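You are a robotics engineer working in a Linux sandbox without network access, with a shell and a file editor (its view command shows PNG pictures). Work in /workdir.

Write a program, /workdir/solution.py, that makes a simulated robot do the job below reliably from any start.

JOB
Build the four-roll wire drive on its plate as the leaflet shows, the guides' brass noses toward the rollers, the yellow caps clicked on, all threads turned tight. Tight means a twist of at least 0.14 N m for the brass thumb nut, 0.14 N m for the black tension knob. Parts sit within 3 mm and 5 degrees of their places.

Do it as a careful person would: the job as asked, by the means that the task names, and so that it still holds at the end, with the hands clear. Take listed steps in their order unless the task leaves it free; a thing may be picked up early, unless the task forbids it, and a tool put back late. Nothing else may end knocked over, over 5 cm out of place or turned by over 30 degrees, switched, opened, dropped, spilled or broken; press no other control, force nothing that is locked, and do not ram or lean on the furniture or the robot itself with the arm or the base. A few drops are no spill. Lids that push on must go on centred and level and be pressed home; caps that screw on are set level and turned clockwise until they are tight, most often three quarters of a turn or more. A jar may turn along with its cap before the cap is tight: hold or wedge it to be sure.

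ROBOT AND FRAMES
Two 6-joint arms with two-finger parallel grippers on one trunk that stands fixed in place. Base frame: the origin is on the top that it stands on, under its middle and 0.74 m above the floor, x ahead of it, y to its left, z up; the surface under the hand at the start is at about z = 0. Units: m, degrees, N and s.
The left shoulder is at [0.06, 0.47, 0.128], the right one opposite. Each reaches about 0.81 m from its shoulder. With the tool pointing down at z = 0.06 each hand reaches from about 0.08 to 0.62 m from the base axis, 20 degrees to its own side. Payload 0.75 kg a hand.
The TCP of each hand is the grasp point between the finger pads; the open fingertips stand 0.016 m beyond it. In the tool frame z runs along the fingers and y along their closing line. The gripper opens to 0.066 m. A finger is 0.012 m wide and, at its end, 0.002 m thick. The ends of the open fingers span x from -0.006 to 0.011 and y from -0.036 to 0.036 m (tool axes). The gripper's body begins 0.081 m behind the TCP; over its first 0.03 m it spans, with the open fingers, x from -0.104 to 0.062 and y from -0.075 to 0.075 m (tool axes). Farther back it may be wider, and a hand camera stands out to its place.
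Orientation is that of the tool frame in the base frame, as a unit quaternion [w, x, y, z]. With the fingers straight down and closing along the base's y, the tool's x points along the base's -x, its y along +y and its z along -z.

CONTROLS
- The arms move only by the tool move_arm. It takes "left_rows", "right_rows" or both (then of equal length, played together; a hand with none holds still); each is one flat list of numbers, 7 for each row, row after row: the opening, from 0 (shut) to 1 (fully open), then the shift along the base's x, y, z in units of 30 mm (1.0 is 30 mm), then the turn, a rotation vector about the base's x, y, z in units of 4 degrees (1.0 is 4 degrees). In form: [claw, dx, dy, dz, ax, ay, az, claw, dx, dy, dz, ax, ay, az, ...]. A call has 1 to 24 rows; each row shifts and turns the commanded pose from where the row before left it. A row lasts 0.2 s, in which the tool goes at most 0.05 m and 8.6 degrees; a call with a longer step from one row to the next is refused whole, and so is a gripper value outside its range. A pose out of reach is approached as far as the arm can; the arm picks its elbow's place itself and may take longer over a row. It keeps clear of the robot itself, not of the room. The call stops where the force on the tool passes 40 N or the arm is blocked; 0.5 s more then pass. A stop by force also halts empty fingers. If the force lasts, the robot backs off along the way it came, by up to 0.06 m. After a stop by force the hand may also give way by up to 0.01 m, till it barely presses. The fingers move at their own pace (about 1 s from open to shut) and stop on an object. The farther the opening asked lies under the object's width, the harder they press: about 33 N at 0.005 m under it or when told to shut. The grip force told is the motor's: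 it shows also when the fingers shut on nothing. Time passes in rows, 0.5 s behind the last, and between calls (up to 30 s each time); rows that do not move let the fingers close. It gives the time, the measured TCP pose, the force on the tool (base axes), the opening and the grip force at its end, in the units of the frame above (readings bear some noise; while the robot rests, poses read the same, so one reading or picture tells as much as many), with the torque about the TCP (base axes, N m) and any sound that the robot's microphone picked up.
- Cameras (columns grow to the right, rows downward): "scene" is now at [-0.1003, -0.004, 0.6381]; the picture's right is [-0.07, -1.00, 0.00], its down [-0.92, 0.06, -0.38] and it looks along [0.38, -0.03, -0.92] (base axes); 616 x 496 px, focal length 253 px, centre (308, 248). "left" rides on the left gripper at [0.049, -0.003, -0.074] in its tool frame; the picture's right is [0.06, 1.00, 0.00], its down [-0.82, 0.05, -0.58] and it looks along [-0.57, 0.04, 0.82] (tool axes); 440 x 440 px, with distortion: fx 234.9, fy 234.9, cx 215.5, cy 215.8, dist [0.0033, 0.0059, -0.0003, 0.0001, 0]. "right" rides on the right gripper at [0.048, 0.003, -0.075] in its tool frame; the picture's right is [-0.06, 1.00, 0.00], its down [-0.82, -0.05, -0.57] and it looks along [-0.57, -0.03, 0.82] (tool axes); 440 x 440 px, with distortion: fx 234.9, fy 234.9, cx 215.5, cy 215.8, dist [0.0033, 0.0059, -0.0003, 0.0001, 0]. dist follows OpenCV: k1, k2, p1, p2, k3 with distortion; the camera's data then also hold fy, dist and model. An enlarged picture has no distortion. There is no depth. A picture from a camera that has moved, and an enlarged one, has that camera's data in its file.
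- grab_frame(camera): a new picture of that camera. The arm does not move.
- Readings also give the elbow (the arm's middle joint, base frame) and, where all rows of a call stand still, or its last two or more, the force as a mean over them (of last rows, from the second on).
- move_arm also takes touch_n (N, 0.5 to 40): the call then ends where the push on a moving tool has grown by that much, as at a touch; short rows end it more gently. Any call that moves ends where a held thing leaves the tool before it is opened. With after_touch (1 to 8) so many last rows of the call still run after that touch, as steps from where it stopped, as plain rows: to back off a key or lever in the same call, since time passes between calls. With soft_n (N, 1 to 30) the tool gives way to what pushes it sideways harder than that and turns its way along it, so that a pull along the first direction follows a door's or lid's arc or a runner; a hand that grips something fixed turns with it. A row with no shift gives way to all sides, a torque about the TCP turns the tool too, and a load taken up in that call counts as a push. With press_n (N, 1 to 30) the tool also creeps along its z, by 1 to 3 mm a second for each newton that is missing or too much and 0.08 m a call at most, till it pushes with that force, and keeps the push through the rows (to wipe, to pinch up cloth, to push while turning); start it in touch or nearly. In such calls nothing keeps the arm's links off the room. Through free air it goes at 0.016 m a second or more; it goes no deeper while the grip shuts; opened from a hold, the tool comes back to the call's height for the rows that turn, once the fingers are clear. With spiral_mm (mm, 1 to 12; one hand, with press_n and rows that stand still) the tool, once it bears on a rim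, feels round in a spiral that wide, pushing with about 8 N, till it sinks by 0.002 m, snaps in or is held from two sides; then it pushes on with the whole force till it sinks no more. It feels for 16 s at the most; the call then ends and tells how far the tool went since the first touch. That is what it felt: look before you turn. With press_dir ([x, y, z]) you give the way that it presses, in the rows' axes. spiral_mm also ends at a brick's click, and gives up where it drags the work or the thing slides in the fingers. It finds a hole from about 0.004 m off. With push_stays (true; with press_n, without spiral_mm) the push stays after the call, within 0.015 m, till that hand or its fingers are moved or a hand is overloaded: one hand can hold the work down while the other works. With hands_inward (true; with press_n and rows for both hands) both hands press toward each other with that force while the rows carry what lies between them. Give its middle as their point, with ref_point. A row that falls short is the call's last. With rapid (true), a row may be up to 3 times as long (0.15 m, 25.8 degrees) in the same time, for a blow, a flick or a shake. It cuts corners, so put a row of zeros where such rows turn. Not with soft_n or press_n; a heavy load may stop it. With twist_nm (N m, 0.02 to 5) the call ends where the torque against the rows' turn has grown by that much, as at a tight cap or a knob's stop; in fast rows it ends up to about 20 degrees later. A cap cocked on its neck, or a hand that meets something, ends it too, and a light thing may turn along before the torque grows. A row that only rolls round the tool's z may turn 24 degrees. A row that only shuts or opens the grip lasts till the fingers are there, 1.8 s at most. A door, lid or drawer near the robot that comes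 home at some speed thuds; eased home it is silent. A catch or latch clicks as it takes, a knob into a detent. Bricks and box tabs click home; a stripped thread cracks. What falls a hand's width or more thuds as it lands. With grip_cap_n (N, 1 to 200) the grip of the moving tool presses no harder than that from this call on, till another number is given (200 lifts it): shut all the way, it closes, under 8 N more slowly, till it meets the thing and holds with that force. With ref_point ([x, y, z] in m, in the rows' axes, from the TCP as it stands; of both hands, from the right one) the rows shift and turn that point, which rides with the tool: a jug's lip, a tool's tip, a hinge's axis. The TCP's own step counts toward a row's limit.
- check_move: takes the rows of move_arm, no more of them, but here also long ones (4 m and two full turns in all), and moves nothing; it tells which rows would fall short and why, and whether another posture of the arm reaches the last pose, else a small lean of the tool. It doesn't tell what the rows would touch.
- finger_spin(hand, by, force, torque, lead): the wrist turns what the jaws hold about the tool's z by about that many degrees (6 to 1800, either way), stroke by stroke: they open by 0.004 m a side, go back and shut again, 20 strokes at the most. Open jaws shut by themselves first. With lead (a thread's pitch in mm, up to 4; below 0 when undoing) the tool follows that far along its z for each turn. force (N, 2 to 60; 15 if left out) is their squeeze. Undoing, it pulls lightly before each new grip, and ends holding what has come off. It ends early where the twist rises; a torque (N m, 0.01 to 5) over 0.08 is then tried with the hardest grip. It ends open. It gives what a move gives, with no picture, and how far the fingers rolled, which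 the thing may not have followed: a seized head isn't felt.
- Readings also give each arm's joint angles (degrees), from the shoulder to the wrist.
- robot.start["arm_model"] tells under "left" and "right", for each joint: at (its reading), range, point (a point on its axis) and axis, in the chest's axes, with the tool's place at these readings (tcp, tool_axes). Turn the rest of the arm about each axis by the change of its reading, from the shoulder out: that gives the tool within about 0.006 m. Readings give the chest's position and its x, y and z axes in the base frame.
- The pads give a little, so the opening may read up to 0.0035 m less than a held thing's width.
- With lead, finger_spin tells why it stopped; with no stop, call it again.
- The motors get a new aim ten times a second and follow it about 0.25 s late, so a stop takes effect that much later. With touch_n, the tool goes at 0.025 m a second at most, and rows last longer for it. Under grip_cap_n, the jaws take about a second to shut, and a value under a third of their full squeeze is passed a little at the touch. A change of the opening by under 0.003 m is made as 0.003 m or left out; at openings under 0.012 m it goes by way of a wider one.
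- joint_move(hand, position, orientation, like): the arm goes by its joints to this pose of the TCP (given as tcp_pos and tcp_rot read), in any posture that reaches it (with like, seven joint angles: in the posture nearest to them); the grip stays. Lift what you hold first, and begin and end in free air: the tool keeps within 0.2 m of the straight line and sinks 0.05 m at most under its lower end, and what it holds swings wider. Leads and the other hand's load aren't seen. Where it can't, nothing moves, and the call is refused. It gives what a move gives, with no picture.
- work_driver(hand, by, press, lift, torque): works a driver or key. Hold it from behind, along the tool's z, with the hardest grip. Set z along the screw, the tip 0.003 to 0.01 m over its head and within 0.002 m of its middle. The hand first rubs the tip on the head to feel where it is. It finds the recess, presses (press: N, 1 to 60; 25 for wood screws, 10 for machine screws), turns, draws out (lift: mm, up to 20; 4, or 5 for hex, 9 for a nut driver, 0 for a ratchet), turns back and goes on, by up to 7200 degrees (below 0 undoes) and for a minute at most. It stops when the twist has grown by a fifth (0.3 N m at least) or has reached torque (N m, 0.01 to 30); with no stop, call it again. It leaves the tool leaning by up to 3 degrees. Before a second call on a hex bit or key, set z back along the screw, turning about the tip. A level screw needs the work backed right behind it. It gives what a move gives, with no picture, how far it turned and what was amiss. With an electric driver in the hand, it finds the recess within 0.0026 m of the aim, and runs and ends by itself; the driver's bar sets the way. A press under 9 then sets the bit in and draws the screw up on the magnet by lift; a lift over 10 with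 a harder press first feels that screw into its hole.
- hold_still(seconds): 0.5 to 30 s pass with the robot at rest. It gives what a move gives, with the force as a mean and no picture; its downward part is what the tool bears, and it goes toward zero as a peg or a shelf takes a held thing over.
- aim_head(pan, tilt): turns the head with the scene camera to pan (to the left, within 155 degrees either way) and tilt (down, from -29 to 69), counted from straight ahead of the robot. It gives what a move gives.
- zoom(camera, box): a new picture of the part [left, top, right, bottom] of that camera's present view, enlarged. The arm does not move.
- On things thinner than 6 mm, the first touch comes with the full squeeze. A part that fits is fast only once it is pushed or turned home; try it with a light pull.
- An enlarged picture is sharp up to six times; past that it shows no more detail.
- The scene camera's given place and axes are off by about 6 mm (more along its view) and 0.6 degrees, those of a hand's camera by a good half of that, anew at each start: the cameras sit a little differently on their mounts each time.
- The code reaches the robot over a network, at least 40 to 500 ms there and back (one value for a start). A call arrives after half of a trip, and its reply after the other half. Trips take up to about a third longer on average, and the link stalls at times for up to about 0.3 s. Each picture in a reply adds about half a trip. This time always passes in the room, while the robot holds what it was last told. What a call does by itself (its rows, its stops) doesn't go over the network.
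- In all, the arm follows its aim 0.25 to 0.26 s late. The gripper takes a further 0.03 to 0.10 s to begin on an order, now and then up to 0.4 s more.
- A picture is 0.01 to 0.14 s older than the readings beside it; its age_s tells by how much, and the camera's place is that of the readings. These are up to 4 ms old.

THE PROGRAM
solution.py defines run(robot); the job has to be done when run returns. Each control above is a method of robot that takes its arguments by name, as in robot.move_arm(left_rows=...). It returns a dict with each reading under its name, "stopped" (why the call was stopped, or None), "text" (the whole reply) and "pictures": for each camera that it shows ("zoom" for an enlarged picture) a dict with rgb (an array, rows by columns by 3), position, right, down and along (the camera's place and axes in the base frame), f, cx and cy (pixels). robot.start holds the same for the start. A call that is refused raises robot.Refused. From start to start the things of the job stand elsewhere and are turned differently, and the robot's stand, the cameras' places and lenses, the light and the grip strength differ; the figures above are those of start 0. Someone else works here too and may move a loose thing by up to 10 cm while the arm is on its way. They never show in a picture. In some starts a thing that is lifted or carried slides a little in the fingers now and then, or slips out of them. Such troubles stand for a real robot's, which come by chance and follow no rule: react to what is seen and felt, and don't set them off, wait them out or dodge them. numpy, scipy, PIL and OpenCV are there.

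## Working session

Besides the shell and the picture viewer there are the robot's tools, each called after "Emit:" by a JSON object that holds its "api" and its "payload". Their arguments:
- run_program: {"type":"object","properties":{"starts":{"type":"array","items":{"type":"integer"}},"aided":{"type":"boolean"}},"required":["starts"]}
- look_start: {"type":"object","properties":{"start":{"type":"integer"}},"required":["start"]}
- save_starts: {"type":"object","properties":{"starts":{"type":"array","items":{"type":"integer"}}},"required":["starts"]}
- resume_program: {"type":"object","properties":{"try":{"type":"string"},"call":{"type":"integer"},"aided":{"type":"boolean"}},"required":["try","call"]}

Start 0 reads:
clock: 0.0
left_tcp_pos: [0.3955, 0.4686, 0.2366]
left_tcp_rot: [-0.01, 0.0, 1.0, 0.001]
left_ft_force: [0.3, -0.5, 0.2]
left_moment: [-0.01, 0.0, -0.02]
left_width: 0.066
left_grip_force: 0.1
left_joint angles: [0.3, -3.8, 0.0, 92.9, -0.1, 92.1, 0.3]
left_elbow: [0.099, 0.4698, 0.431]
right_tcp_pos: [0.3376, -0.2457, 0.2436]
right_tcp_rot: [-0.008, -0.002, 1.0, -0.006]
right_ft_force: [0.7, -0.5, -0.2]
right_moment: [0.0, -0.01, -0.03]
right_width: 0.066
right_grip_force: 0.1
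right_joint angles: [38.9, 0.3, 0.0, 86.7, 0.1, 94.2, 38.7]
right_elbow: [0.1079, -0.4309, 0.4282]
chest position: [0.0001, 0.0001, 0.1279]
chest axes: [[1.0, 0.0, 0.0], [0.0, 1.0, 0.0], [0.0, 0.0, 1.0]]
head pan, tilt: [-3.8, 67.5]
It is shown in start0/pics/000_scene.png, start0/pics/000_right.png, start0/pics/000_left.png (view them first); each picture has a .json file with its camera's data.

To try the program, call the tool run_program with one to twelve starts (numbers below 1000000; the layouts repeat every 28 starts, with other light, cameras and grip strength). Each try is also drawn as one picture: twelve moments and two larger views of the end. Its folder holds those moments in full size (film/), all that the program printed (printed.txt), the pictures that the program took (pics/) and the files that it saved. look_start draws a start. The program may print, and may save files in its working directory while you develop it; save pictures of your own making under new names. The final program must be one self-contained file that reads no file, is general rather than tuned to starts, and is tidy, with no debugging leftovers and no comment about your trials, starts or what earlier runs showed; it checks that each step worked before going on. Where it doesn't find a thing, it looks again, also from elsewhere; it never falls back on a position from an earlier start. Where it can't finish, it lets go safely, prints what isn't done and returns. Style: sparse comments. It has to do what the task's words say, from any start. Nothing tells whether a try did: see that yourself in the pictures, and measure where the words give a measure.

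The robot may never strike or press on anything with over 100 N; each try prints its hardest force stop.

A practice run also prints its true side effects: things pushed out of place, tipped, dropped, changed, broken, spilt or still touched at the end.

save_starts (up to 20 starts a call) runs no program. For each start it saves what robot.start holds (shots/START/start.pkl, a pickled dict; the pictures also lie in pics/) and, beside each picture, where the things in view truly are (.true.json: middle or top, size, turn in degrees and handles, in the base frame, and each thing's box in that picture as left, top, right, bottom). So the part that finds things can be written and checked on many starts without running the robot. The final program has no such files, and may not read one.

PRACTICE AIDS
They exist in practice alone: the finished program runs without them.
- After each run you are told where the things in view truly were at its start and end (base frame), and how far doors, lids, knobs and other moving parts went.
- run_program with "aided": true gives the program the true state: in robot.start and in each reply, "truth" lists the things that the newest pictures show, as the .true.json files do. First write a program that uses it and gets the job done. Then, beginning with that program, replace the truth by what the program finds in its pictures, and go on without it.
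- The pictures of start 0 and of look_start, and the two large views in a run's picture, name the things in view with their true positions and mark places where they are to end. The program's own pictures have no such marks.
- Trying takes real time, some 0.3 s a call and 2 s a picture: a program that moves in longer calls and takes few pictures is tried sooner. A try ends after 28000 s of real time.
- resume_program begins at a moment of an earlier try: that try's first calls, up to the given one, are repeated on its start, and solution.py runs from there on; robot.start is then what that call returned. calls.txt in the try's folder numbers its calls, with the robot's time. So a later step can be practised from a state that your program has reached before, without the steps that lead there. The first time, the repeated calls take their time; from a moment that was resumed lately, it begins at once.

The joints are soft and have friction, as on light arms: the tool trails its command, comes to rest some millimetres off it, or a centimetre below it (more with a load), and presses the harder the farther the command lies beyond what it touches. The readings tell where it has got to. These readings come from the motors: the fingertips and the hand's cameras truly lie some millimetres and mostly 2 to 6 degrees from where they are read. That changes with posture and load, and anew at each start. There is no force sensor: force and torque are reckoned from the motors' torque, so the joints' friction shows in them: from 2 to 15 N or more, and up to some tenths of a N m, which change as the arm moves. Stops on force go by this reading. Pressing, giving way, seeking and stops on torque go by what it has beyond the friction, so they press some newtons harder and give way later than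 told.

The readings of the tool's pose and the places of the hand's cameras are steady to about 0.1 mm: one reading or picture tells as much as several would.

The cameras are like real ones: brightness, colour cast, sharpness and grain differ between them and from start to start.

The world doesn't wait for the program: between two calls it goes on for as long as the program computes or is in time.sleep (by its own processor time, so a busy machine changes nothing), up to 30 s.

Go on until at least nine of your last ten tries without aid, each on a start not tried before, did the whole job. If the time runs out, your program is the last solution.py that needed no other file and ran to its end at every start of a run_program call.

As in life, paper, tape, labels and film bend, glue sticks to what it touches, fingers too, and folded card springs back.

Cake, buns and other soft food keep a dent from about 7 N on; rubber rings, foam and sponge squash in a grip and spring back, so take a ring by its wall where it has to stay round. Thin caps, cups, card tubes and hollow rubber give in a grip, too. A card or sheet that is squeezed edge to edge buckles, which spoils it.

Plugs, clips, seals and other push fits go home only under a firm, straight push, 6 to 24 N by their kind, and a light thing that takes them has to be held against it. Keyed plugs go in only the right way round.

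```bash
cd /workdir && ls -laR . | head -50 && cat start0/pics/*.json; nproc; free -g; python3 -c "import cv2, scipy, numpy; print(cv2.__version__, scipy.__version__, numpy.__version__)"
```

```text
.:
total 16
drwxr-xr-x  4 agent agent 4096 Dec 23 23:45 .
drwxr-xr-x 22 root  root  4096 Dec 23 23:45 ..
drwxr-xr-x  2 agent agent 4096 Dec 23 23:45 pics
drwxr-xr-x  3 agent agent 4096 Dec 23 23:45 start0

./pics:
total 8
drwxr-xr-x 2 agent agent 4096 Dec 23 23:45 .
drwxr-xr-x 4 agent agent 4096 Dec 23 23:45 ..

./start0:
total 12
drwxr-xr-x 3 agent agent 4096 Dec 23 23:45 .
drwxr-xr-x 4 agent agent 4096 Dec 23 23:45 ..
drwxr-xr-x 2 agent agent 4096 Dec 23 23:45 pics

./start0/pics:
total 860
drwxr-xr-x 2 agent agent   4096 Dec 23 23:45 .
drwxr-xr-x 3 agent agent   4096 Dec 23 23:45 ..
-rw-r--r-- 1 agent agent    274 Jan  1  1970 000_left.json
-rw-r--r-- 1 agent agent 214047 Jan  1  1970 000_left.png
-rw-r--r-- 1 agent agent    277 Jan  1  1970 000_right.json
-rw-r--r-- 1 agent agent 228120 Jan  1  1970 000_right.png
-rw-r--r-- 1 agent agent    199 Jan  1  1970 000_scene.json
-rw-r--r-- 1 agent agent 410077 Jan  1  1970 000_scene.png
{"position": [0.3466, 0.4659, 0.3107], "right": [-0.0598, 0.9982, 0.004], "down": [0.8278, 0.0474, 0.559], "along": [0.5578, 0.0367, -0.8292], "f": 234.9, "cx": 215.5, "cy": 215.8, "fy": 234.9, "dist": [0.0033, 0.0059, -0.0003, 0.0001, 0], "model": "radial", "age_s": 0.019}{"position": [0.2913, -0.2417, 0.3184], "right": [0.0571, 0.9983, -0.0119], "down": [0.8265, -0.0406, 0.5614], "along": [0.56, -0.0419, -0.8274], "f": 234.9, "cx": 215.5, "cy": 215.8, "fy": 234.9, "dist": [0.0033, 0.0059, -0.0003, 0.0001, 0], "model": "radial", "age_s": 0.035}{"position": [-0.1003, -0.004, 0.6381], "right": [-0.0666, -0.9978, 0.0], "down": [-0.9216, 0.0615, -0.3832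], "along": [0.3823, -0.0255, -0.9237], "f": 253.1, "cx": 308.0, "cy": 248.0, "age_s": 0.02}2
               total        used        free      shared  buff/cache   available
Mem:               3           0           3           0           0           3
Swap:              0           0           0
4.12.0 1.16.1 2.3.5
```

View /workdir/start0/pics/000_scene.png

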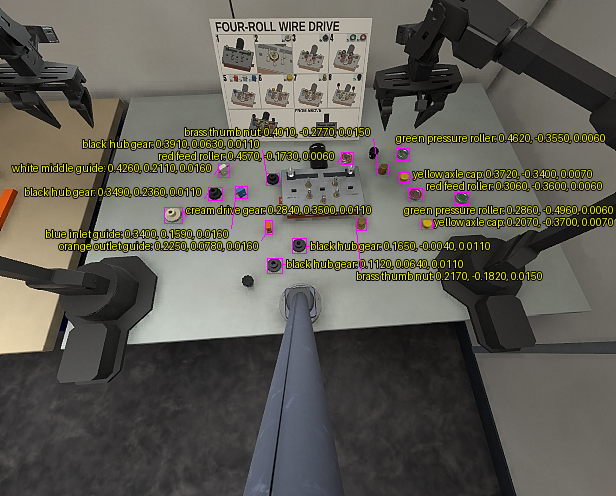

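View /workdir/start0/pics/000_right.png

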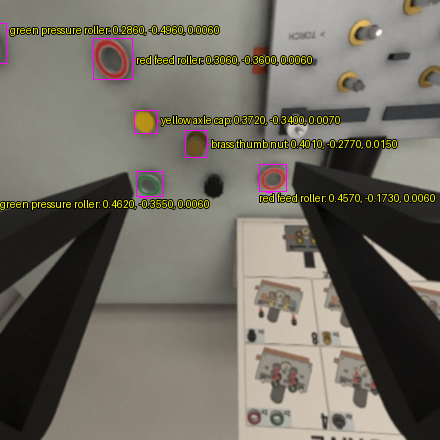

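View /workdir/start0/pics/000_left.png

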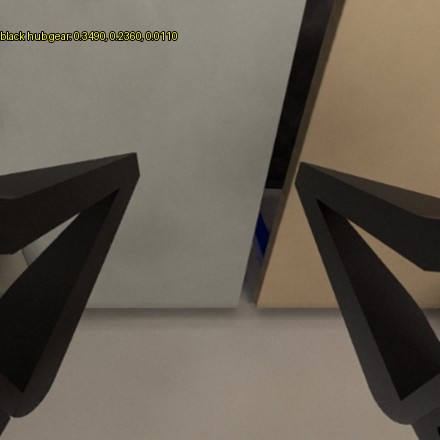

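Emit:
{"api": "save_starts", "payload": {"starts": [0,1,2,3,4,5,6,7,8,9,10,11,12,13]}}

```text
shots/0: start.pkl, pics/000_scene.true.json, pics/000_right.true.json, pics/000_left.true.json
shots/1: start.pkl, pics/000_scene.true.json, pics/000_right.true.json, pics/000_left.true.json
shots/2: start.pkl, pics/000_scene.true.json, pics/000_right.true.json, pics/000_left.true.json
shots/3: start.pkl, pics/000_scene.true.json, pics/000_right.true.json, pics/000_left.true.json
shots/4: start.pkl, pics/000_scene.true.json, pics/000_right.true.json, pics/000_left.true.json
shots/5: start.pkl, pics/000_scene.true.json, pics/000_right.true.json, pics/000_left.true.json
shots/6: start.pkl, pics/000_scene.true.json, pics/000_right.true.json, pics/000_left.true.json
shots/7: start.pkl, pics/000_scene.true.json, pics/000_right.true.json, pics/000_left.true.json
shots/8: start.pkl, pics/000_scene.true.json, pics/000_right.true.json, pics/000_left.true.json
shots/9: start.pkl, pics/000_scene.true.json, pics/000_right.true.json, pics/000_left.true.json
shots/10: start.pkl, pics/000_scene.true.json, pics/000_right.true.json, pics/000_left.true.json
shots/11: start.pkl, pics/000_scene.true.json, pics/000_right.true.json, pics/000_left.true.json
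shots/12: start.pkl, pics/000_scene.true.json, pics/000_right.true.json, pics/000_left.true.json
shots/13: start.pkl, pics/000_scene.true.json, pics/000_right.true.json, pics/000_left.true.json
```

```bash
cd /workdir && cat > solution.py <<'EOF'
import numpy as np
from PIL import Image
def run(robot):
    print({k:v for k,v in robot.start.items() if k not in('pictures',)})
    for n,b in dict(leaf=[205,10,380,150], l1=[212,30,294,76], l2=[290,30,372,76], l3=[214,70,296,112], l4=[290,70,372,112], l5=[220,104,300,146], l6=[290,104,370,146], plate=[265,135,375,235], pl=[150,150,290,295], pr=[330,135,480,240]).items():
        r=robot.zoom(camera='scene',box=b)
        p=r['pictures']['zoom']
        print(n,p['rgb'].shape,{k:v for k,v in p.items() if k!='rgb'}, r['text'])
        Image.fromarray(p['rgb']).save(f'z_{n}.png')
EOF
```

```text
(no output)
```

Emit:
{"api": "run_program", "payload": {"starts": [0], "aided": true}}

```text
start 0: the program ran to its end; ended at 4 s after 10 calls; force stops 0; side effects: none; picture: runs/002_start0/film.png
truly, at the start (base frame, m): cream drive gear middle [0.284, 0.35, 0.011], turned 120.0 degrees; black hub gear middle [0.349, 0.236, 0.011], turned 141.0 degrees; red feed roller middle [0.457, -0.173, 0.006], turned 170.0 degrees; black hub gear middle [0.165, -0.004, 0.011], turned -100.0 degrees; red feed roller middle [0.306, -0.36, 0.006], turned 38.0 degrees; black hub gear middle [0.391, 0.063, 0.011], turned -35.0 degrees; green pressure roller middle [0.286, -0.496, 0.006], turned -139.0 degrees; black hub gear middle [0.112, 0.064, 0.011], turned -41.0 degrees; green pressure roller middle [0.462, -0.355, 0.006], turned -104.0 degrees; blue inlet guide middle [0.34, 0.159, 0.016], turned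 124.0 degrees; white middle guide middle [0.426, 0.211, 0.016], turned -50.0 degrees; orange outlet guide middle [0.225, 0.078, 0.016], turned -172.0 degrees; brass thumb nut middle [0.401, -0.277, 0.015], turned -102.0 degrees; brass thumb nut middle [0.217, -0.182, 0.015], turned 89.0 degrees; yellow axle cap middle [0.207, -0.37, 0.007], turned 125.0 degrees; yellow axle cap middle [0.372, -0.34, 0.007], turned 112.0 degrees
truly, at the end (base frame, m): cream drive gear middle [0.284, 0.35, 0.011], turned 120.0 degrees; black hub gear middle [0.349, 0.236, 0.011], turned 141.0 degrees; red feed roller middle [0.457, -0.173, 0.006], turned 170.0 degrees; black hub gear middle [0.165, -0.004, 0.011], turned -100.0 degrees; red feed roller middle [0.306, -0.36, 0.006], turned 38.0 degrees; black hub gear middle [0.391, 0.063, 0.011], turned -35.0 degrees; green pressure roller middle [0.286, -0.496, 0.006], turned -139.0 degrees; black hub gear middle [0.112, 0.064, 0.011], turned -41.0 degrees; green pressure roller middle [0.462, -0.355, 0.006], turned -104.0 degrees; blue inlet guide middle [0.34, 0.159, 0.016], turned 124.0 degrees; white middle guide middle [0.426, 0.211, 0.016], turned -50.0 degrees; orange outlet guide middle [0.225, 0.078, 0.016], turned -172.0 degrees; brass thumb nut middle [0.401, -0.277, 0.015], turned -102.0 degrees; brass thumb nut middle [0.217, -0.182, 0.015], turned 89.0 degrees; yellow axle cap middle [0.207, -0.37, 0.007], turned 125.0 degrees; yellow axle cap middle [0.372, -0.34, 0.007], turned 112.0 degrees
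: 721.2, 'cy': 1712.9, 'age_s': 0.021} 7.51 times; it has an f, cx and cy of its own
l2 (496, 616, 3) {'position': array([-0.1003, -0.004 ,  0.6381]), 'right': array([-0.0666, -0.9978,  0.    ]), 'down': array([-0.9216,  0.0615, -0.3832]), 'along': array([ 0.3823, -0.0255, -0.9237]), 'f': 1901.1, 'cx': 135.2, 'cy': 1712.9, 'age_s': 0.036} 7.51 times; it has an f, cx and cy of its own
l3 (496, 616, 3) {'position': array([-0.1003, -0.004 ,  0.6381]), 'right': array([-0.0666, -0.9978,  0.    ]), 'down': array([-0.9216,  0.0615, -0.3832]), 'along': array([ 0.3823, -0.0255, -0.9237]), 'f': 1901.1, 'cx': 706.1, 'cy': 1427.4, 'age_s': 0.017} 7.51 times; it has an f, cx and cy of its own
l4 (496, 616, 3) {'position': array([-0.1003, -0.004 ,  0.6381]), 'right': array([-0.0666, -0.9978,  0.    ]), 'down': array([-0.9216,  0.0615, -0.3832]), 'along': array([ 0.3823, -0.0255, -0.9237]), 'f': 1901.1, 'cx': 135.2, 'cy': 1427.4, 'age_s': 0.042} 7.51 times; it has an f, cx and cy of its own
l5 (496, 616, 3) {'position': array([-0.1003, -0.004 ,  0.6381]), 'right': array([-0.0666, -0.9978,  0.    ]), 'down': array([-0.9216,  0.0615, -0.3832]), 'along': array([ 0.3823, -0.0255, -0.9237]), 'f': 1948.7, 'cx': 677.6, 'cy': 1195.1, 'age_s': 0.047} 7.70 times; it has an f, cx and cy of its own
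l6 (496, 616, 3) {'position': array([-0.1003, -0.004 ,  0.6381]), 'right': array([-0.0666, -0.9978,  0.    ]), 'down': array([-0.9216,  0.0615, -0.3832]), 'along': array([ 0.3823, -0.0255, -0.9237]), 'f': 1948.7, 'cx': 138.6, 'cy': 1195.1, 'age_s': 0.025} 7.70 times; it has an f, cx and cy of its own
plate (496, 616, 3) {'position': array([-0.1003, -0.004 ,  0.6381]), 'right': array([-0.0666, -0.9978,  0.    ]), 'down': array([-0.9216,  0.0615, -0.3832]), 'along': array([ 0.3823, -0.0255, -0.9237]), 'f': 1255.2, 'cx': 248.5, 'cy': 560.5, 'age_s': 0.016} 4.96 times; it has an f, cx and cy of its own
pl (496, 616, 3) {'position': array([-0.1003, -0.004 ,  0.6381]), 'right': array([-0.0666, -0.9978,  0.    ]), 'down': array([-0.9216,  0.0615, -0.3832]), 'along': array([ 0.3823, -0.0255, -0.9237]), 'f': 865.7, 'cx': 609.0, 'cy': 335.2, 'age_s': 0.031} 3.42 times; it has an f, cx and cy of its own
pr (496, 616, 3) {'position': array([-0.1003, -0.004 ,  0.6381]), 'right': array([-0.0666, -0.9978,  0.    ]), 'down': array([-0.9216,  0.0615, -0.3832]), 'along': array([ 0.3823, -0.0255, -0.9237]), 'f': 1039.3, 'cx': -90.3, 'cy': 496.5, 'age_s': 0.046} 4.11 times; it has an f, cx and cy of its own
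```

```bash
cd /workdir && ls -R runs/002_start0 | head -60; head -c 6000 runs/002_start0/printed.txt; echo; cat shots/0/pics/000_scene.true.json | head -c 3000
```

```text
runs/002_start0:
calls.txt
film
film.png
pics
printed.txt
solution.py
z_l1.png
z_l2.png
z_l3.png
z_l4.png
z_l5.png
z_l6.png
z_leaf.png
z_pl.png
z_plate.png
z_pr.png

runs/002_start0/film:
00_0s.png
01_0s.png
02_0s.png
03_0s.png
04_0s.png
05_0s.png
06_4s.png
07_4s.png
08_4s.png
09_4s.png
10_4s.png
11_4s.png

runs/002_start0/pics:
000_left.json
000_left.png
000_right.json
000_right.png
000_scene.json
000_scene.png
001_zoom.json
001_zoom.png
002_zoom.json
002_zoom.png
003_zoom.json
003_zoom.png
004_zoom.json
004_zoom.png
005_zoom.json
005_zoom.png
006_zoom.json
006_zoom.png
007_zoom.json
007_zoom.png
008_zoom.json
008_zoom.png
009_zoom.json
009_zoom.png
010_zoom.json
010_zoom.png
{'stopped': None, 'text': 'clock: 0.0\nleft_tcp_pos: [0.3955, 0.4686, 0.2366]\nleft_tcp_rot: [-0.01, 0.0, 1.0, 0.001]\nleft_ft_force: [0.3, -0.5, 0.2]\nleft_moment: [-0.01, 0.0, -0.02]\nleft_width: 0.066\nleft_grip_force: 0.1\nleft_joint angles: [0.3, -3.8, 0.0, 92.9, -0.1, 92.1, 0.3]\nleft_elbow: [0.099, 0.4698, 0.431]\nright_tcp_pos: [0.3376, -0.2457, 0.2436]\nright_tcp_rot: [-0.008, -0.002, 1.0, -0.006]\nright_ft_force: [0.7, -0.5, -0.2]\nright_moment: [0.0, -0.01, -0.03]\nright_width: 0.066\nright_grip_force: 0.1\nright_joint angles: [38.9, 0.3, 0.0, 86.7, 0.1, 94.2, 38.7]\nright_elbow: [0.1079, -0.4309, 0.4282]\nchest position: [0.0001, 0.0001, 0.1279]\nchest axes: [[1.0, 0.0, 0.0], [0.0, 1.0, 0.0], [0.0, 0.0, 1.0]]\nhead pan, tilt: [-3.8, 67.5]', 'clock': 0.0, 'left_tcp_pos': [0.3955, 0.4686, 0.2366], 'left_tcp_rot': [-0.01, 0.0, 1.0, 0.001], 'left_ft_force': [0.3, -0.5, 0.2], 'left_moment': [-0.01, 0.0, -0.02], 'left_width':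 0.066, 'left_grip_force': 0.1, 'left_joint angles': [0.3, -3.8, 0.0, 92.9, -0.1, 92.1, 0.3], 'left_elbow': [0.099, 0.4698, 0.431], 'right_tcp_pos': [0.3376, -0.2457, 0.2436], 'right_tcp_rot': [-0.008, -0.002, 1.0, -0.006], 'right_ft_force': [0.7, -0.5, -0.2], 'right_moment': [0.0, -0.01, -0.03], 'right_width': 0.066, 'right_grip_force': 0.1, 'right_joint angles': [38.9, 0.3, 0.0, 86.7, 0.1, 94.2, 38.7], 'right_elbow': [0.1079, -0.4309, 0.4282], 'chest position': [0.0001, 0.0001, 0.1279], 'chest axes': [[1.0, 0.0, 0.0], [0.0, 1.0, 0.0], [0.0, 0.0, 1.0]], 'head pan, tilt': [-3.8, 67.5], 'truth': [{'name': 'cream drive gear', 'centre': [0.284, 0.35, 0.011], 'size': [0.043, 0.043, 0.022], 'yaw': 120.0, 'tilt': 0, 'foot_top_z': [0.0, 0.022]}, {'name': 'black hub gear', 'centre': [0.349, 0.236, 0.011], 'size': [0.036, 0.036, 0.022], 'yaw': 141.0, 'tilt': 0, 'foot_top_z': [0.0, 0.022]}, {'name': 'red feed roller', 'centre': [0.457, -0.173, 0.006], 'size': [0.037, 0.037, 0.012], 'yaw': 170.0, 'tilt': 0, 'foot_top_z': [0.0, 0.012]}, {'name': 'black hub gear', 'centre': [0.165, -0.004, 0.011], 'size': [0.036, 0.036, 0.022], 'yaw': -100.0, 'tilt': 0, 'foot_top_z': [0.0, 0.022]}, {'name': 'red feed roller', 'centre': [0.306, -0.36, 0.006], 'size': [0.037, 0.037, 0.012], 'yaw': 38.0, 'tilt': 0, 'foot_top_z': [0.0, 0.012]}, {'name': 'black hub gear', 'centre': [0.391, 0.063, 0.011], 'size': [0.036, 0.036, 0.022], 'yaw': -35.0, 'tilt': 0, 'foot_top_z': [0.0, 0.022]}, {'name': 'green pressure roller', 'centre': [0.286, -0.496, 0.006], 'size': [0.037, 0.037, 0.012], 'yaw': -139.0, 'tilt': 0, 'foot_top_z': [0.0, 0.012]}, {'name': 'black hub gear', 'centre': [0.112, 0.064, 0.011], 'size': [0.036, 0.036, 0.022], 'yaw': -41.0, 'tilt': 0, 'foot_top_z': [0.0, 0.022]}, {'name': 'green pressure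 roller', 'centre': [0.462, -0.355, 0.006], 'size': [0.037, 0.037, 0.012], 'yaw': -104.0, 'tilt': 0, 'foot_top_z': [0.0, 0.012]}, {'name': 'blue inlet guide', 'centre': [0.34, 0.159, 0.016], 'size': [0.032, 0.014, 0.032], 'yaw': 124.0, 'tilt': 0, 'foot_top_z': [0.0, 0.032]}, {'name': 'white middle guide', 'centre': [0.426, 0.211, 0.016], 'size': [0.041, 0.014, 0.032], 'yaw': -50.0, 'tilt': 0, 'foot_top_z': [0.0, 0.032]}, {'name': 'orange outlet guide', 'centre': [0.225, 0.078, 0.016], 'size': [0.032, 0.014, 0.032], 'yaw': -172.0, 'tilt': 0, 'foot_top_z': [0.0, 0.032]}, {'name': 'brass thumb nut', 'centre': [0.401, -0.277, 0.015], 'size': [0.027, 0.027, 0.029], 'yaw': -102.0, 'tilt': 0, 'foot_top_z': [0.0, 0.029]}, {'name': 'brass thumb nut', 'centre': [0.217, -0.182, 0.015], 'size': [0.027, 0.027, 0.029], 'yaw': 89.0, 'tilt': 0, 'foot_top_z': [0.0, 0.029]}, {'name': 'yellow axle cap', 'centre': [0.207, -0.37, 0.007], 'size': [0.026, 0.026, 0.013], 'yaw': 125.0, 'tilt': 0, 'foot_top_z': [0.0, 0.013]}, {'name': 'yellow axle cap', 'centre': [0.372, -0.34, 0.007], 'size': [0.026, 0.026, 0.013], 'yaw': 112.0, 'tilt': 0, 'foot_top_z': [0.0, 0.013]}], 'arm_model': {'left': {'at': [0.29, -3.83, 0.0, 92.9, -0.12, 92.06, 0.29], 'range': [[-175.0, 175.0], [-104.0, 70.0], [0.0, 0.0], [2.0, 178.0], [-175.0, 175.0], [-105.0, 126.0], [-175.0, 175.0]], 'point': [[0.06, 0.47, -0.048], [0.06, 0.47, 0.0], [0.06, 0.47, 0.0], [0.0994, 0.4698, 0.3033], [0.2993, 0.4688, 0.3066], [0.3993, 0.4683, 0.3082], [0.3972, 0.4685, 0.2035]], 'axis': [[0.0, 0.0, -1.0], [0.0051, 1.0, 0.0], [0.0, 0.0, 0.0], [0.0051, 1.0, 0.0], [-0.9999, 0.0051, -0.0162], [0.0051, 1.0, 0.002], [0.0198, -0.0021, 0.9998]], 'slides': [False, False, False, False, False, False, False], 'tcp': [0.3954, 0.4687, 0.1085], 'tool_axes':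 [[-0.9998, -0.0009, 0.019], [-0.0008, 1.0, 0.0021], [-0.019, 0.0021, -0.9998]]}, 'right': {'at': [38.91, 0.34, 0.0, 86.69, 0.1, 94.15, 38.67], 'range': [[-175.0, 175.0], [-104.0, 70.0], [0.0, 0.0], [2.0, 178.0], [-175.0, 175.0], [-105.0, 126.0], [-175.0, 175.0]], 'point': [[0.06, -0.47, -0.048], [0.06, -0.47, 0.0], [0.06, -0.47, 0.0], [0.1077, -0.4315, 0.2997], [0.2632, -0.306, 0.31], [0.3409, -0.2433, 0.3152], [0.3391, -0.2445, 0.2105]], 'axis': [[0.0, 0.0, 1.0], [-0.6281, 0.7782, 0.0], [0.0, 0.0, 0.0], [-0.6281, 0.7782, 0.0], [0.7771, 0.6272, 0.0517], [-0.6281, 0.7781, 0.0017], [-0.0172, -0.0117, -0.9998]], 'slides': [False, False, False, False, False, False, False], 'tcp': [0.3375, -0.2456, 0.1155], 'tool_axes': [[-0.9999, -0.0033, 0.0165], [-0.0035, 0.9999, -0.0116], [-0.0164, -0.0117, -0.9998]]}}}
leaf (496, 616, 3) {'position': array([-0.1003, -0.004 ,  0.6381]), 'right': array([-0.0666, -0.9978,  0.    ]), 'down': array([-0.9216,  0.0615, -0.3832]), 'along': array([ 0.3823, -0.0255, -0.9237]), 'f': 890.8, 'cx': 362.6, 'cy': 839.4, 'age_s': 0.04} 3.52 times; it has an f, cx and cy of its own
l1 (496, 616, 3) {'position': array([-0.1003, -0.004 ,  0.6381]), 'right': array([-0.0666, -0.9978,  0.    ]), 'down': array([-0.9216,  0.0615, -0.3832]), 'along': array([ 0.3823, -0.0255, -0.9237]), 'f': 1901.1, 'cx': 721.2, 'cy': 1712.9, 'age_s': 0.021} 7.51 times; it has an f, cx and cy of its own
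l2 (496, 616, 3) {'position': arra
{"time_s": 0.0, "things": [{"name": "cream drive gear", "centre": [0.284, 0.35, 0.011], "size": [0.043, 0.043, 0.022], "yaw": 120.0, "tilt": 0, "foot_top_z": [0.0, 0.022], "box": [164, 207, 182, 223]}, {"name": "black hub gear", "centre": [0.349, 0.236, 0.011], "size": [0.036, 0.036, 0.022], "yaw": 141.0, "tilt": 0, "foot_top_z": [0.0, 0.022], "box": [208, 187, 222, 200]}, {"name": "red feed roller", "centre": [0.457, -0.173, 0.006], "size": [0.037, 0.037, 0.012], "yaw": 170.0, "tilt": 0, "foot_top_z": [0.0, 0.012], "box": [341, 152, 353, 164]}, {"name": "black hub gear", "centre": [0.165, -0.004, 0.011], "size": [0.036, 0.036, 0.022], "yaw": -100.0, "tilt": 0, "foot_top_z": [0.0, 0.022], "box": [292, 238, 306, 253]}, {"name": "red feed roller", "centre": [0.306, -0.36, 0.006], "size": [0.037, 0.037, 0.012], "yaw": 38.0, "tilt": 0, "foot_top_z": [0.0, 0.012], "box": [408, 188, 422, 201]}, {"name": "black hub gear", "centre": [0.391, 0.063, 0.011], "size": [0.036, 0.036, 0.022], "yaw": -35.0, "tilt": 0, "foot_top_z": [0.0, 0.022], "box": [266, 173, 279, 185]}, {"name": "green pressure roller", "centre": [0.286, -0.496, 0.006], "size": [0.037, 0.037, 0.012], "yaw": -139.0, "tilt": 0, "foot_top_z": [0.0, 0.012], "box": [454, 192, 469, 204]}, {"name": "black hub gear", "centre": [0.112, 0.064, 0.011], "size": [0.036, 0.036, 0.022], "yaw": -41.0, "tilt": 0, "foot_top_z": [0.0, 0.022], "box": [267, 258, 282, 273]}, {"name": "green pressure roller", "centre": [0.462, -0.355, 0.006], "size": [0.037, 0.037, 0.012], "yaw": -104.0, "tilt": 0, "foot_top_z": [0.0, 0.012], "box": [396, 148, 409, 160]}, {"name": "blue inlet guide", "centre": [0.34, 0.159, 0.016], "size": [0.032, 0.014, 0.032], "yaw": 124.0, "tilt": 0, "foot_top_z": [0.0, 0.032], "box":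 [235, 186, 247, 198]}, {"name": "white middle guide", "centre": [0.426, 0.211, 0.016], "size": [0.041, 0.014, 0.032], "yaw": -50.0, "tilt": 0, "foot_top_z": [0.0, 0.032], "box": [218, 163, 229, 177]}, {"name": "orange outlet guide", "centre": [0.225, 0.078, 0.016], "size": [0.032, 0.014, 0.032], "yaw": -172.0, "tilt": 0, "foot_top_z": [0.0, 0.032], "box": [265, 220, 272, 234]}, {"name": "brass thumb nut", "centre": [0.401, -0.277, 0.015], "size": [0.027, 0.027, 0.029], "yaw": -102.0, "tilt": 0, "foot_top_z": [0.0, 0.029], "box": [377, 163, 388, 175]}, {"name": "brass thumb nut", "centre": [0.217, -0.182, 0.015], "size": [0.027, 0.027, 0.029], "yaw": 89.0, "tilt": 0, "foot_top_z": [0.0, 0.029], "box": [356, 217, 366, 230]}, {"name": "yellow axle cap", "centre": [0.207, -0.37, 0.007], "size": [0.026, 0.026, 0.013], "yaw": 125.0, "tilt": 0, "foot_top_z": [0.0, 0.013], "box": [421, 219, 432, 229]}, {"name": "yellow axle cap", "centre": [0.372, -0.34, 0.007], "size": [0.026, 0.026, 0.013], "yaw": 112.0, "tilt": 0, "foot_top_z": [0.0, 0.013], "box": [399, 172, 409, 182]}]}
```

View /workdir/runs/002_start0/z_leaf.png

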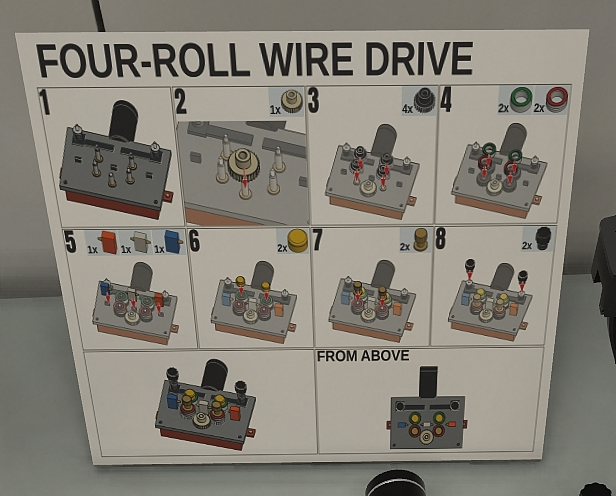

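View /workdir/runs/002_start0/z_plate.png

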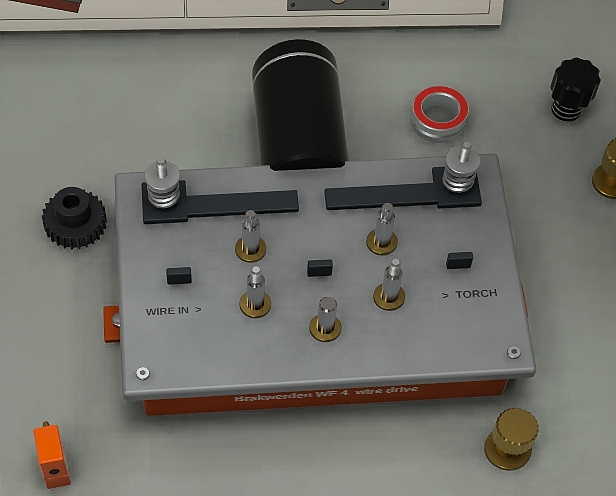

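```bash
cd /workdir && mkdir -p v && cat > tile.py <<'EOF'
import sys
from PIL import Image
out=sys.argv[1]; cols=int(sys.argv[2]); fs=sys.argv[3:]
ims=[Image.open(f).convert('RGB') for f in fs]
w=max(i.width for i in ims); h=max(i.height for i in ims)
rows=(len(ims)+cols-1)//cols
o=Image.new('RGB',(w*cols,h*rows))
for k,i in enumerate(ims): o.paste(i,((k%cols)*w,(k//cols)*h))
o.save(out)
EOF
cd runs/002_start0 && python3 ../../tile.py ../../v/a.png 2 z_l1.png z_l2.png z_l3.png z_l4.png && python3 ../../tile.py ../../v/b.png 2 z_l5.png z_l6.png z_pl.png z_pr.png
```

```text
(no output)
```

View /workdir/v/a.png

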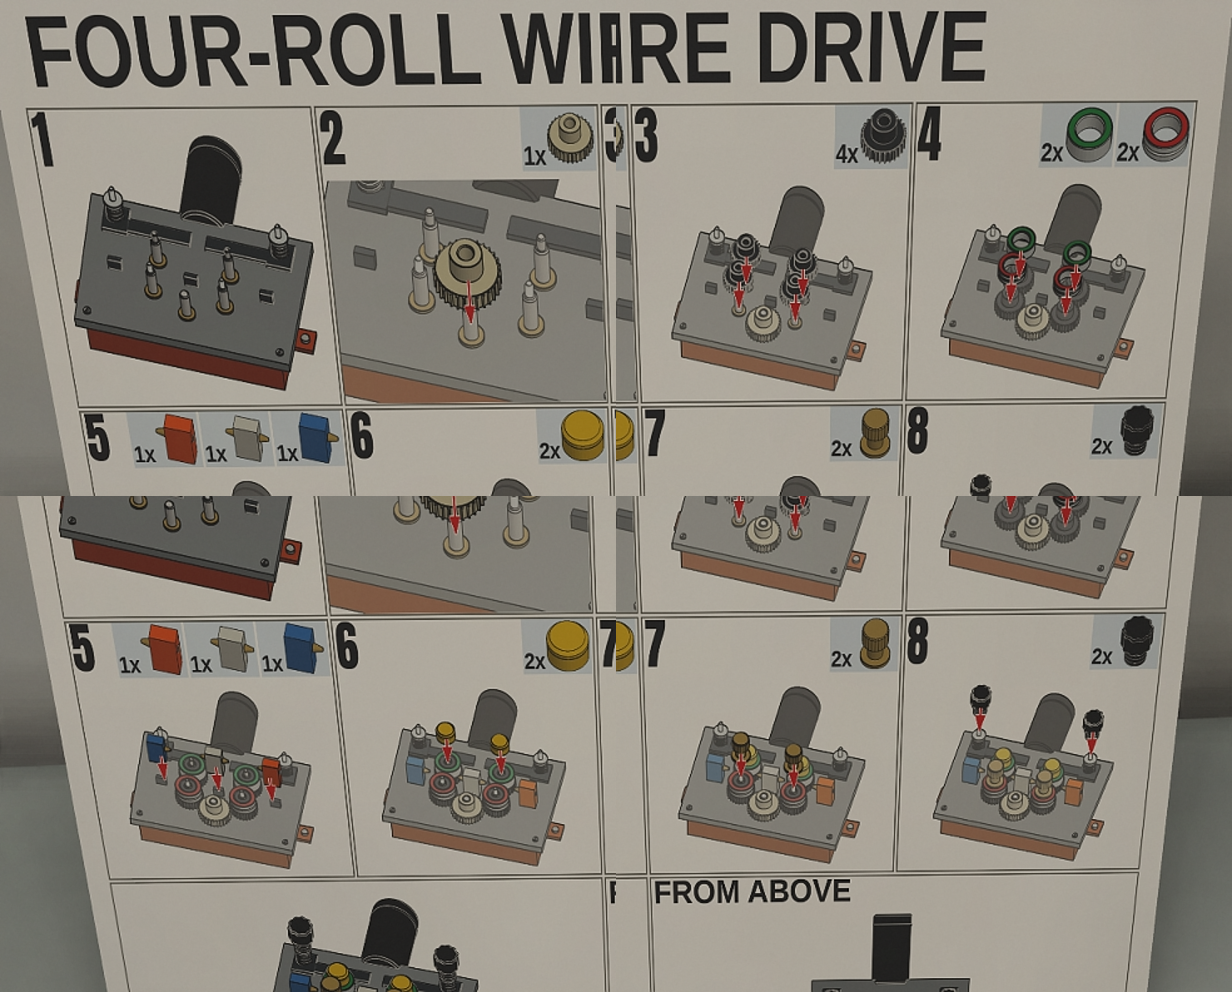

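View /workdir/v/b.png

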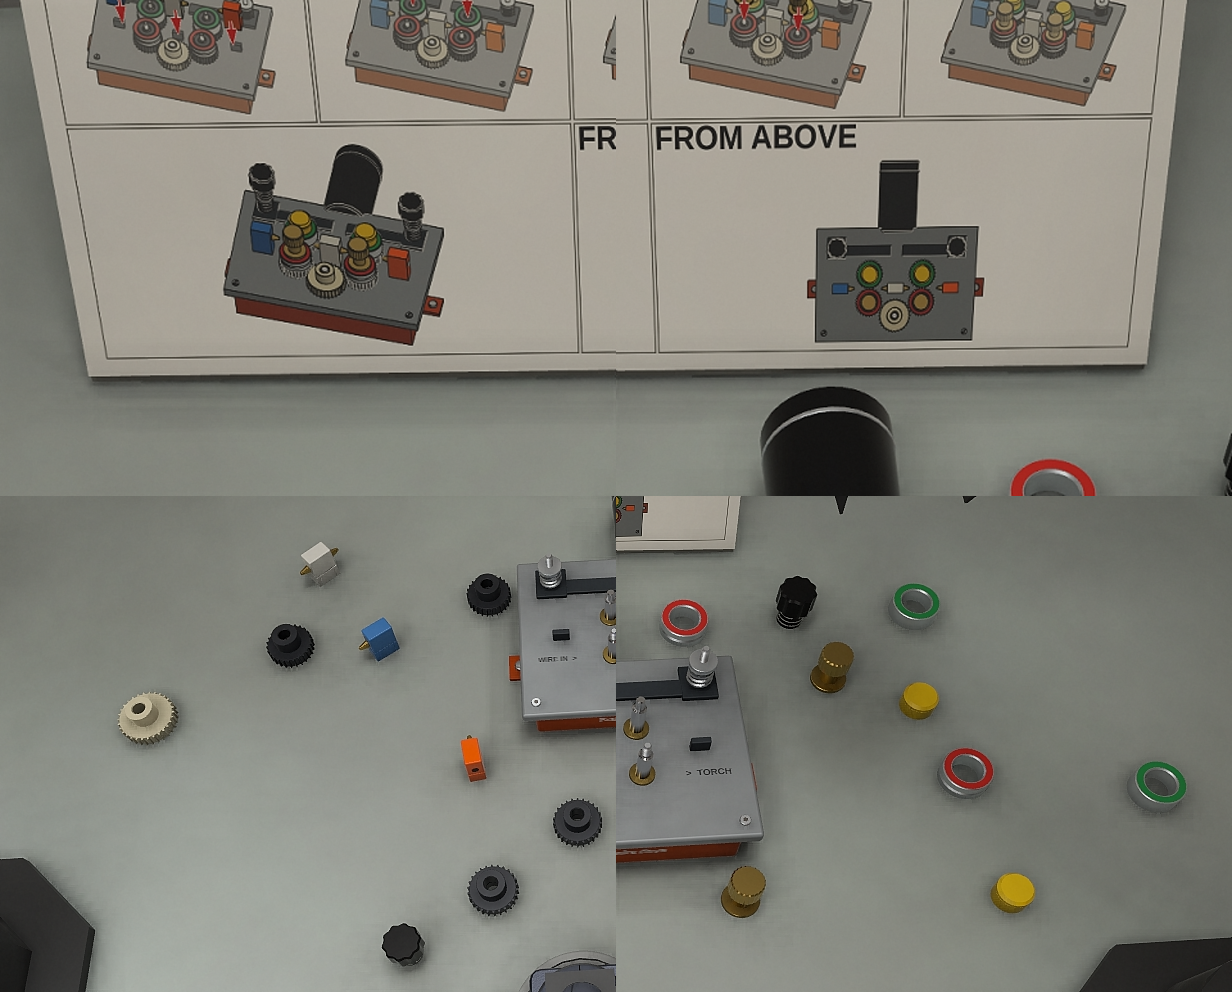

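View /workdir/runs/002_start0/film.png

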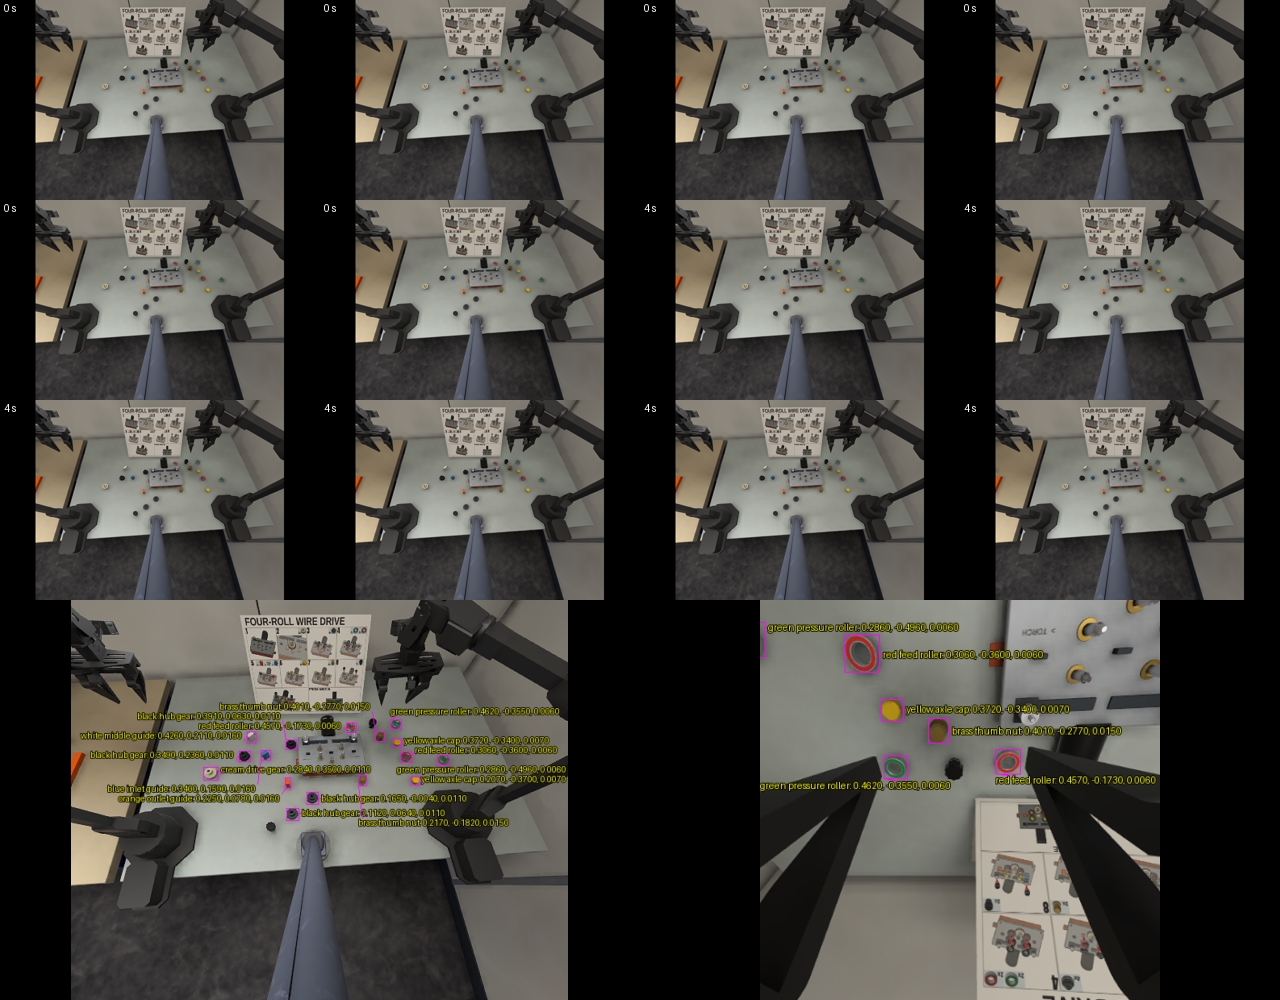

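```bash
cd /workdir && python3 - <<'EOF'
import pickle, numpy as np
from PIL import Image
o=Image.new('RGB',(616*3,330*4))
for k in range(1,13):
    s=pickle.load(open(f'shots/{k}/start.pkl','rb'))
    im=Image.fromarray(s['pictures']['scene']['rgb'][:330])
    o.paste(im,(((k-1)%3)*616,((k-1)//3)*330))
    p=s['pictures']['scene']
    print(k,s['left_tcp_pos'],s['right_tcp_pos'],p['position'],p['f'],s['head pan, tilt'],s['chest position'], s['pictures']['left']['f'],s['pictures']['left']['cx'],s['pictures']['left']['dist'])
o.save('v/a.png')
EOF
python3 - <<'EOF'
import json
for k in range(14):
    for c in ['right','left']:
        t=json.load(open(f'/workdir/shots/{k}/pics/000_{c}.true.json'))['things']
        for x in t:
            if 'knob' in x['name'] or 'plate' in x['name'] or 'drive' in x['name'] and 'gear' not in x['name']: print(k,c,x)
    print(k,set(x['name'] for c in ['right','left','scene'] for x in json.load(open(f'/workdir/shots/{k}/pics/000_{c}.true.json'))['things'])) if k<2 else 0
EOF
```

```text
1 [0.314, 0.1634, 0.2427] [0.3298, -0.1237, 0.2622] [-0.0912  0.0182  0.6482] 286.9 [14.8, 58.6] [-0.0001, -0.0, 0.1281] 234.9 215.5 [ 0.0033  0.0059 -0.0003  0.0001  0.    ]
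2 [0.3298, 0.1258, 0.2416] [0.3225, -0.144, 0.2426] [-0.0927  0.0042  0.6444] 270.2 [3.6, 61.8] [0.0, -0.0001, 0.128] 234.9 215.5 [ 0.0033  0.0059 -0.0003  0.0001  0.    ]
3 [0.3414, 0.09, 0.2414] [0.3757, -0.2682, 0.2431] [-0.1022  0.0048  0.6368] 266.5 [4.8, 68.8] [-0.0, -0.0001, 0.1281] 234.9 215.5 [ 0.0033  0.0059 -0.0003  0.0001  0.    ]
4 [0.3372, 0.1055, 0.2415] [0.2966, -0.1918, 0.2832] [-0.0798  0.0021  0.6589] 253.3 [1.5, 50.5] [0.0, 0.0, 0.1278] 234.9 215.5 [ 0.0033  0.0059 -0.0003  0.0001  0.    ]
5 [0.3243, 0.1391, 0.2427] [0.2733, -0.0912, 0.2869] [-0.0952 -0.0008  0.642 ] 295.4 [-0.7, 63.8] [-0.0, 0.0, 0.128] 234.9 215.5 [ 0.0033  0.0059 -0.0003  0.0001  0.    ]
6 [0.3951, 0.471, 0.2375] [0.3461, -0.3251, 0.2442] [-0.0955 -0.0092  0.6424] 311.7 [-8.1, 63.5] [-0.0001, 0.0, 0.1281] 234.9 215.5 [ 0.0033  0.0059 -0.0003  0.0001  0.    ]
7 [0.352, 0.3505, 0.2993] [0.3465, -0.0603, 0.2413] [-0.0823  0.0237  0.6603] 246.8 [17.0, 49.5] [0.0002, 0.0001, 0.128] 234.9 215.5 [ 0.0033  0.0059 -0.0003  0.0001  0.    ]
8 [0.3393, 0.3891, 0.2984] [0.395, -0.4697, 0.2025] [-0.0869  0.0151  0.6518] 276.2 [11.7, 55.7] [0.0, 0.0001, 0.1279] 234.9 215.5 [ 0.0033  0.0059 -0.0003  0.0001  0.    ]
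9 [0.2887, 0.0095, 0.2425] [0.309, -0.2825, 0.2743] [-0.0915  0.0096  0.646 ] 233.3 [8.0, 60.4] [-0.0, 0.0001, 0.1279] 234.9 215.5 [ 0.0033  0.0059 -0.0003  0.0001  0.    ]
10 [0.2869, 0.0225, 0.2408] [0.3075, -0.2839, 0.3174] [-0.093   0.0038  0.6441] 283.4 [3.2, 62.0] [-0.0001, -0.0001, 0.1282] 234.9 215.5 [ 0.0033  0.0059 -0.0003  0.0001  0.    ]
11 [0.3445, 0.0788, 0.2412] [0.3224, -0.1415, 0.2427] [-0.0917 -0.001   0.6453] 240.3 [-0.8, 61.0] [0.0001, 0.0002, 0.128] 234.9 215.5 [ 0.0033  0.0059 -0.0003  0.0001  0.    ]
12 [0.3455, 0.0725, 0.2414] [0.3953, -0.4686, 0.2336] [-0.0865 -0.0045  0.6507] 247.8 [-3.5, 56.6] [-0.0, 0.0, 0.1281] 234.9 215.5 [ 0.0033  0.0059 -0.0003  0.0001  0.    ]
0 {'green pressure roller', 'cream drive gear', 'brass thumb nut', 'orange outlet guide', 'blue inlet guide', 'black hub gear', 'white middle guide', 'yellow axle cap', 'red feed roller'}
1 {'green pressure roller', 'cream drive gear', 'brass thumb nut', 'orange outlet guide', 'blue inlet guide', 'black hub gear', 'white middle guide', 'yellow axle cap', 'red feed roller'}
9 right {'name': 'black tension knob', 'centre': [0.344, 0.318, 0.016], 'size': [0.029, 0.029, 0.032], 'yaw': -65.0, 'tilt': 0, 'foot_top_z': [0.0, 0.032]}
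9 right {'name': 'black tension knob', 'centre': [0.427, -0.157, 0.016], 'size': [0.029, 0.029, 0.032], 'yaw': -130.0, 'tilt': 0, 'foot_top_z': [0.0, 0.032]}
9 left {'name': 'black tension knob', 'centre': [0.344, 0.318, 0.016], 'size': [0.029, 0.029, 0.032], 'yaw': -65.0, 'tilt': 0, 'foot_top_z': [0.0, 0.032], 'box': [433, 152, 442, 174]}
9 left {'name': 'black tension knob', 'centre': [0.427, -0.157, 0.016], 'size': [0.029, 0.029, 0.032], 'yaw': -130.0, 'tilt': 0, 'foot_top_z': [0.0, 0.032]}
```

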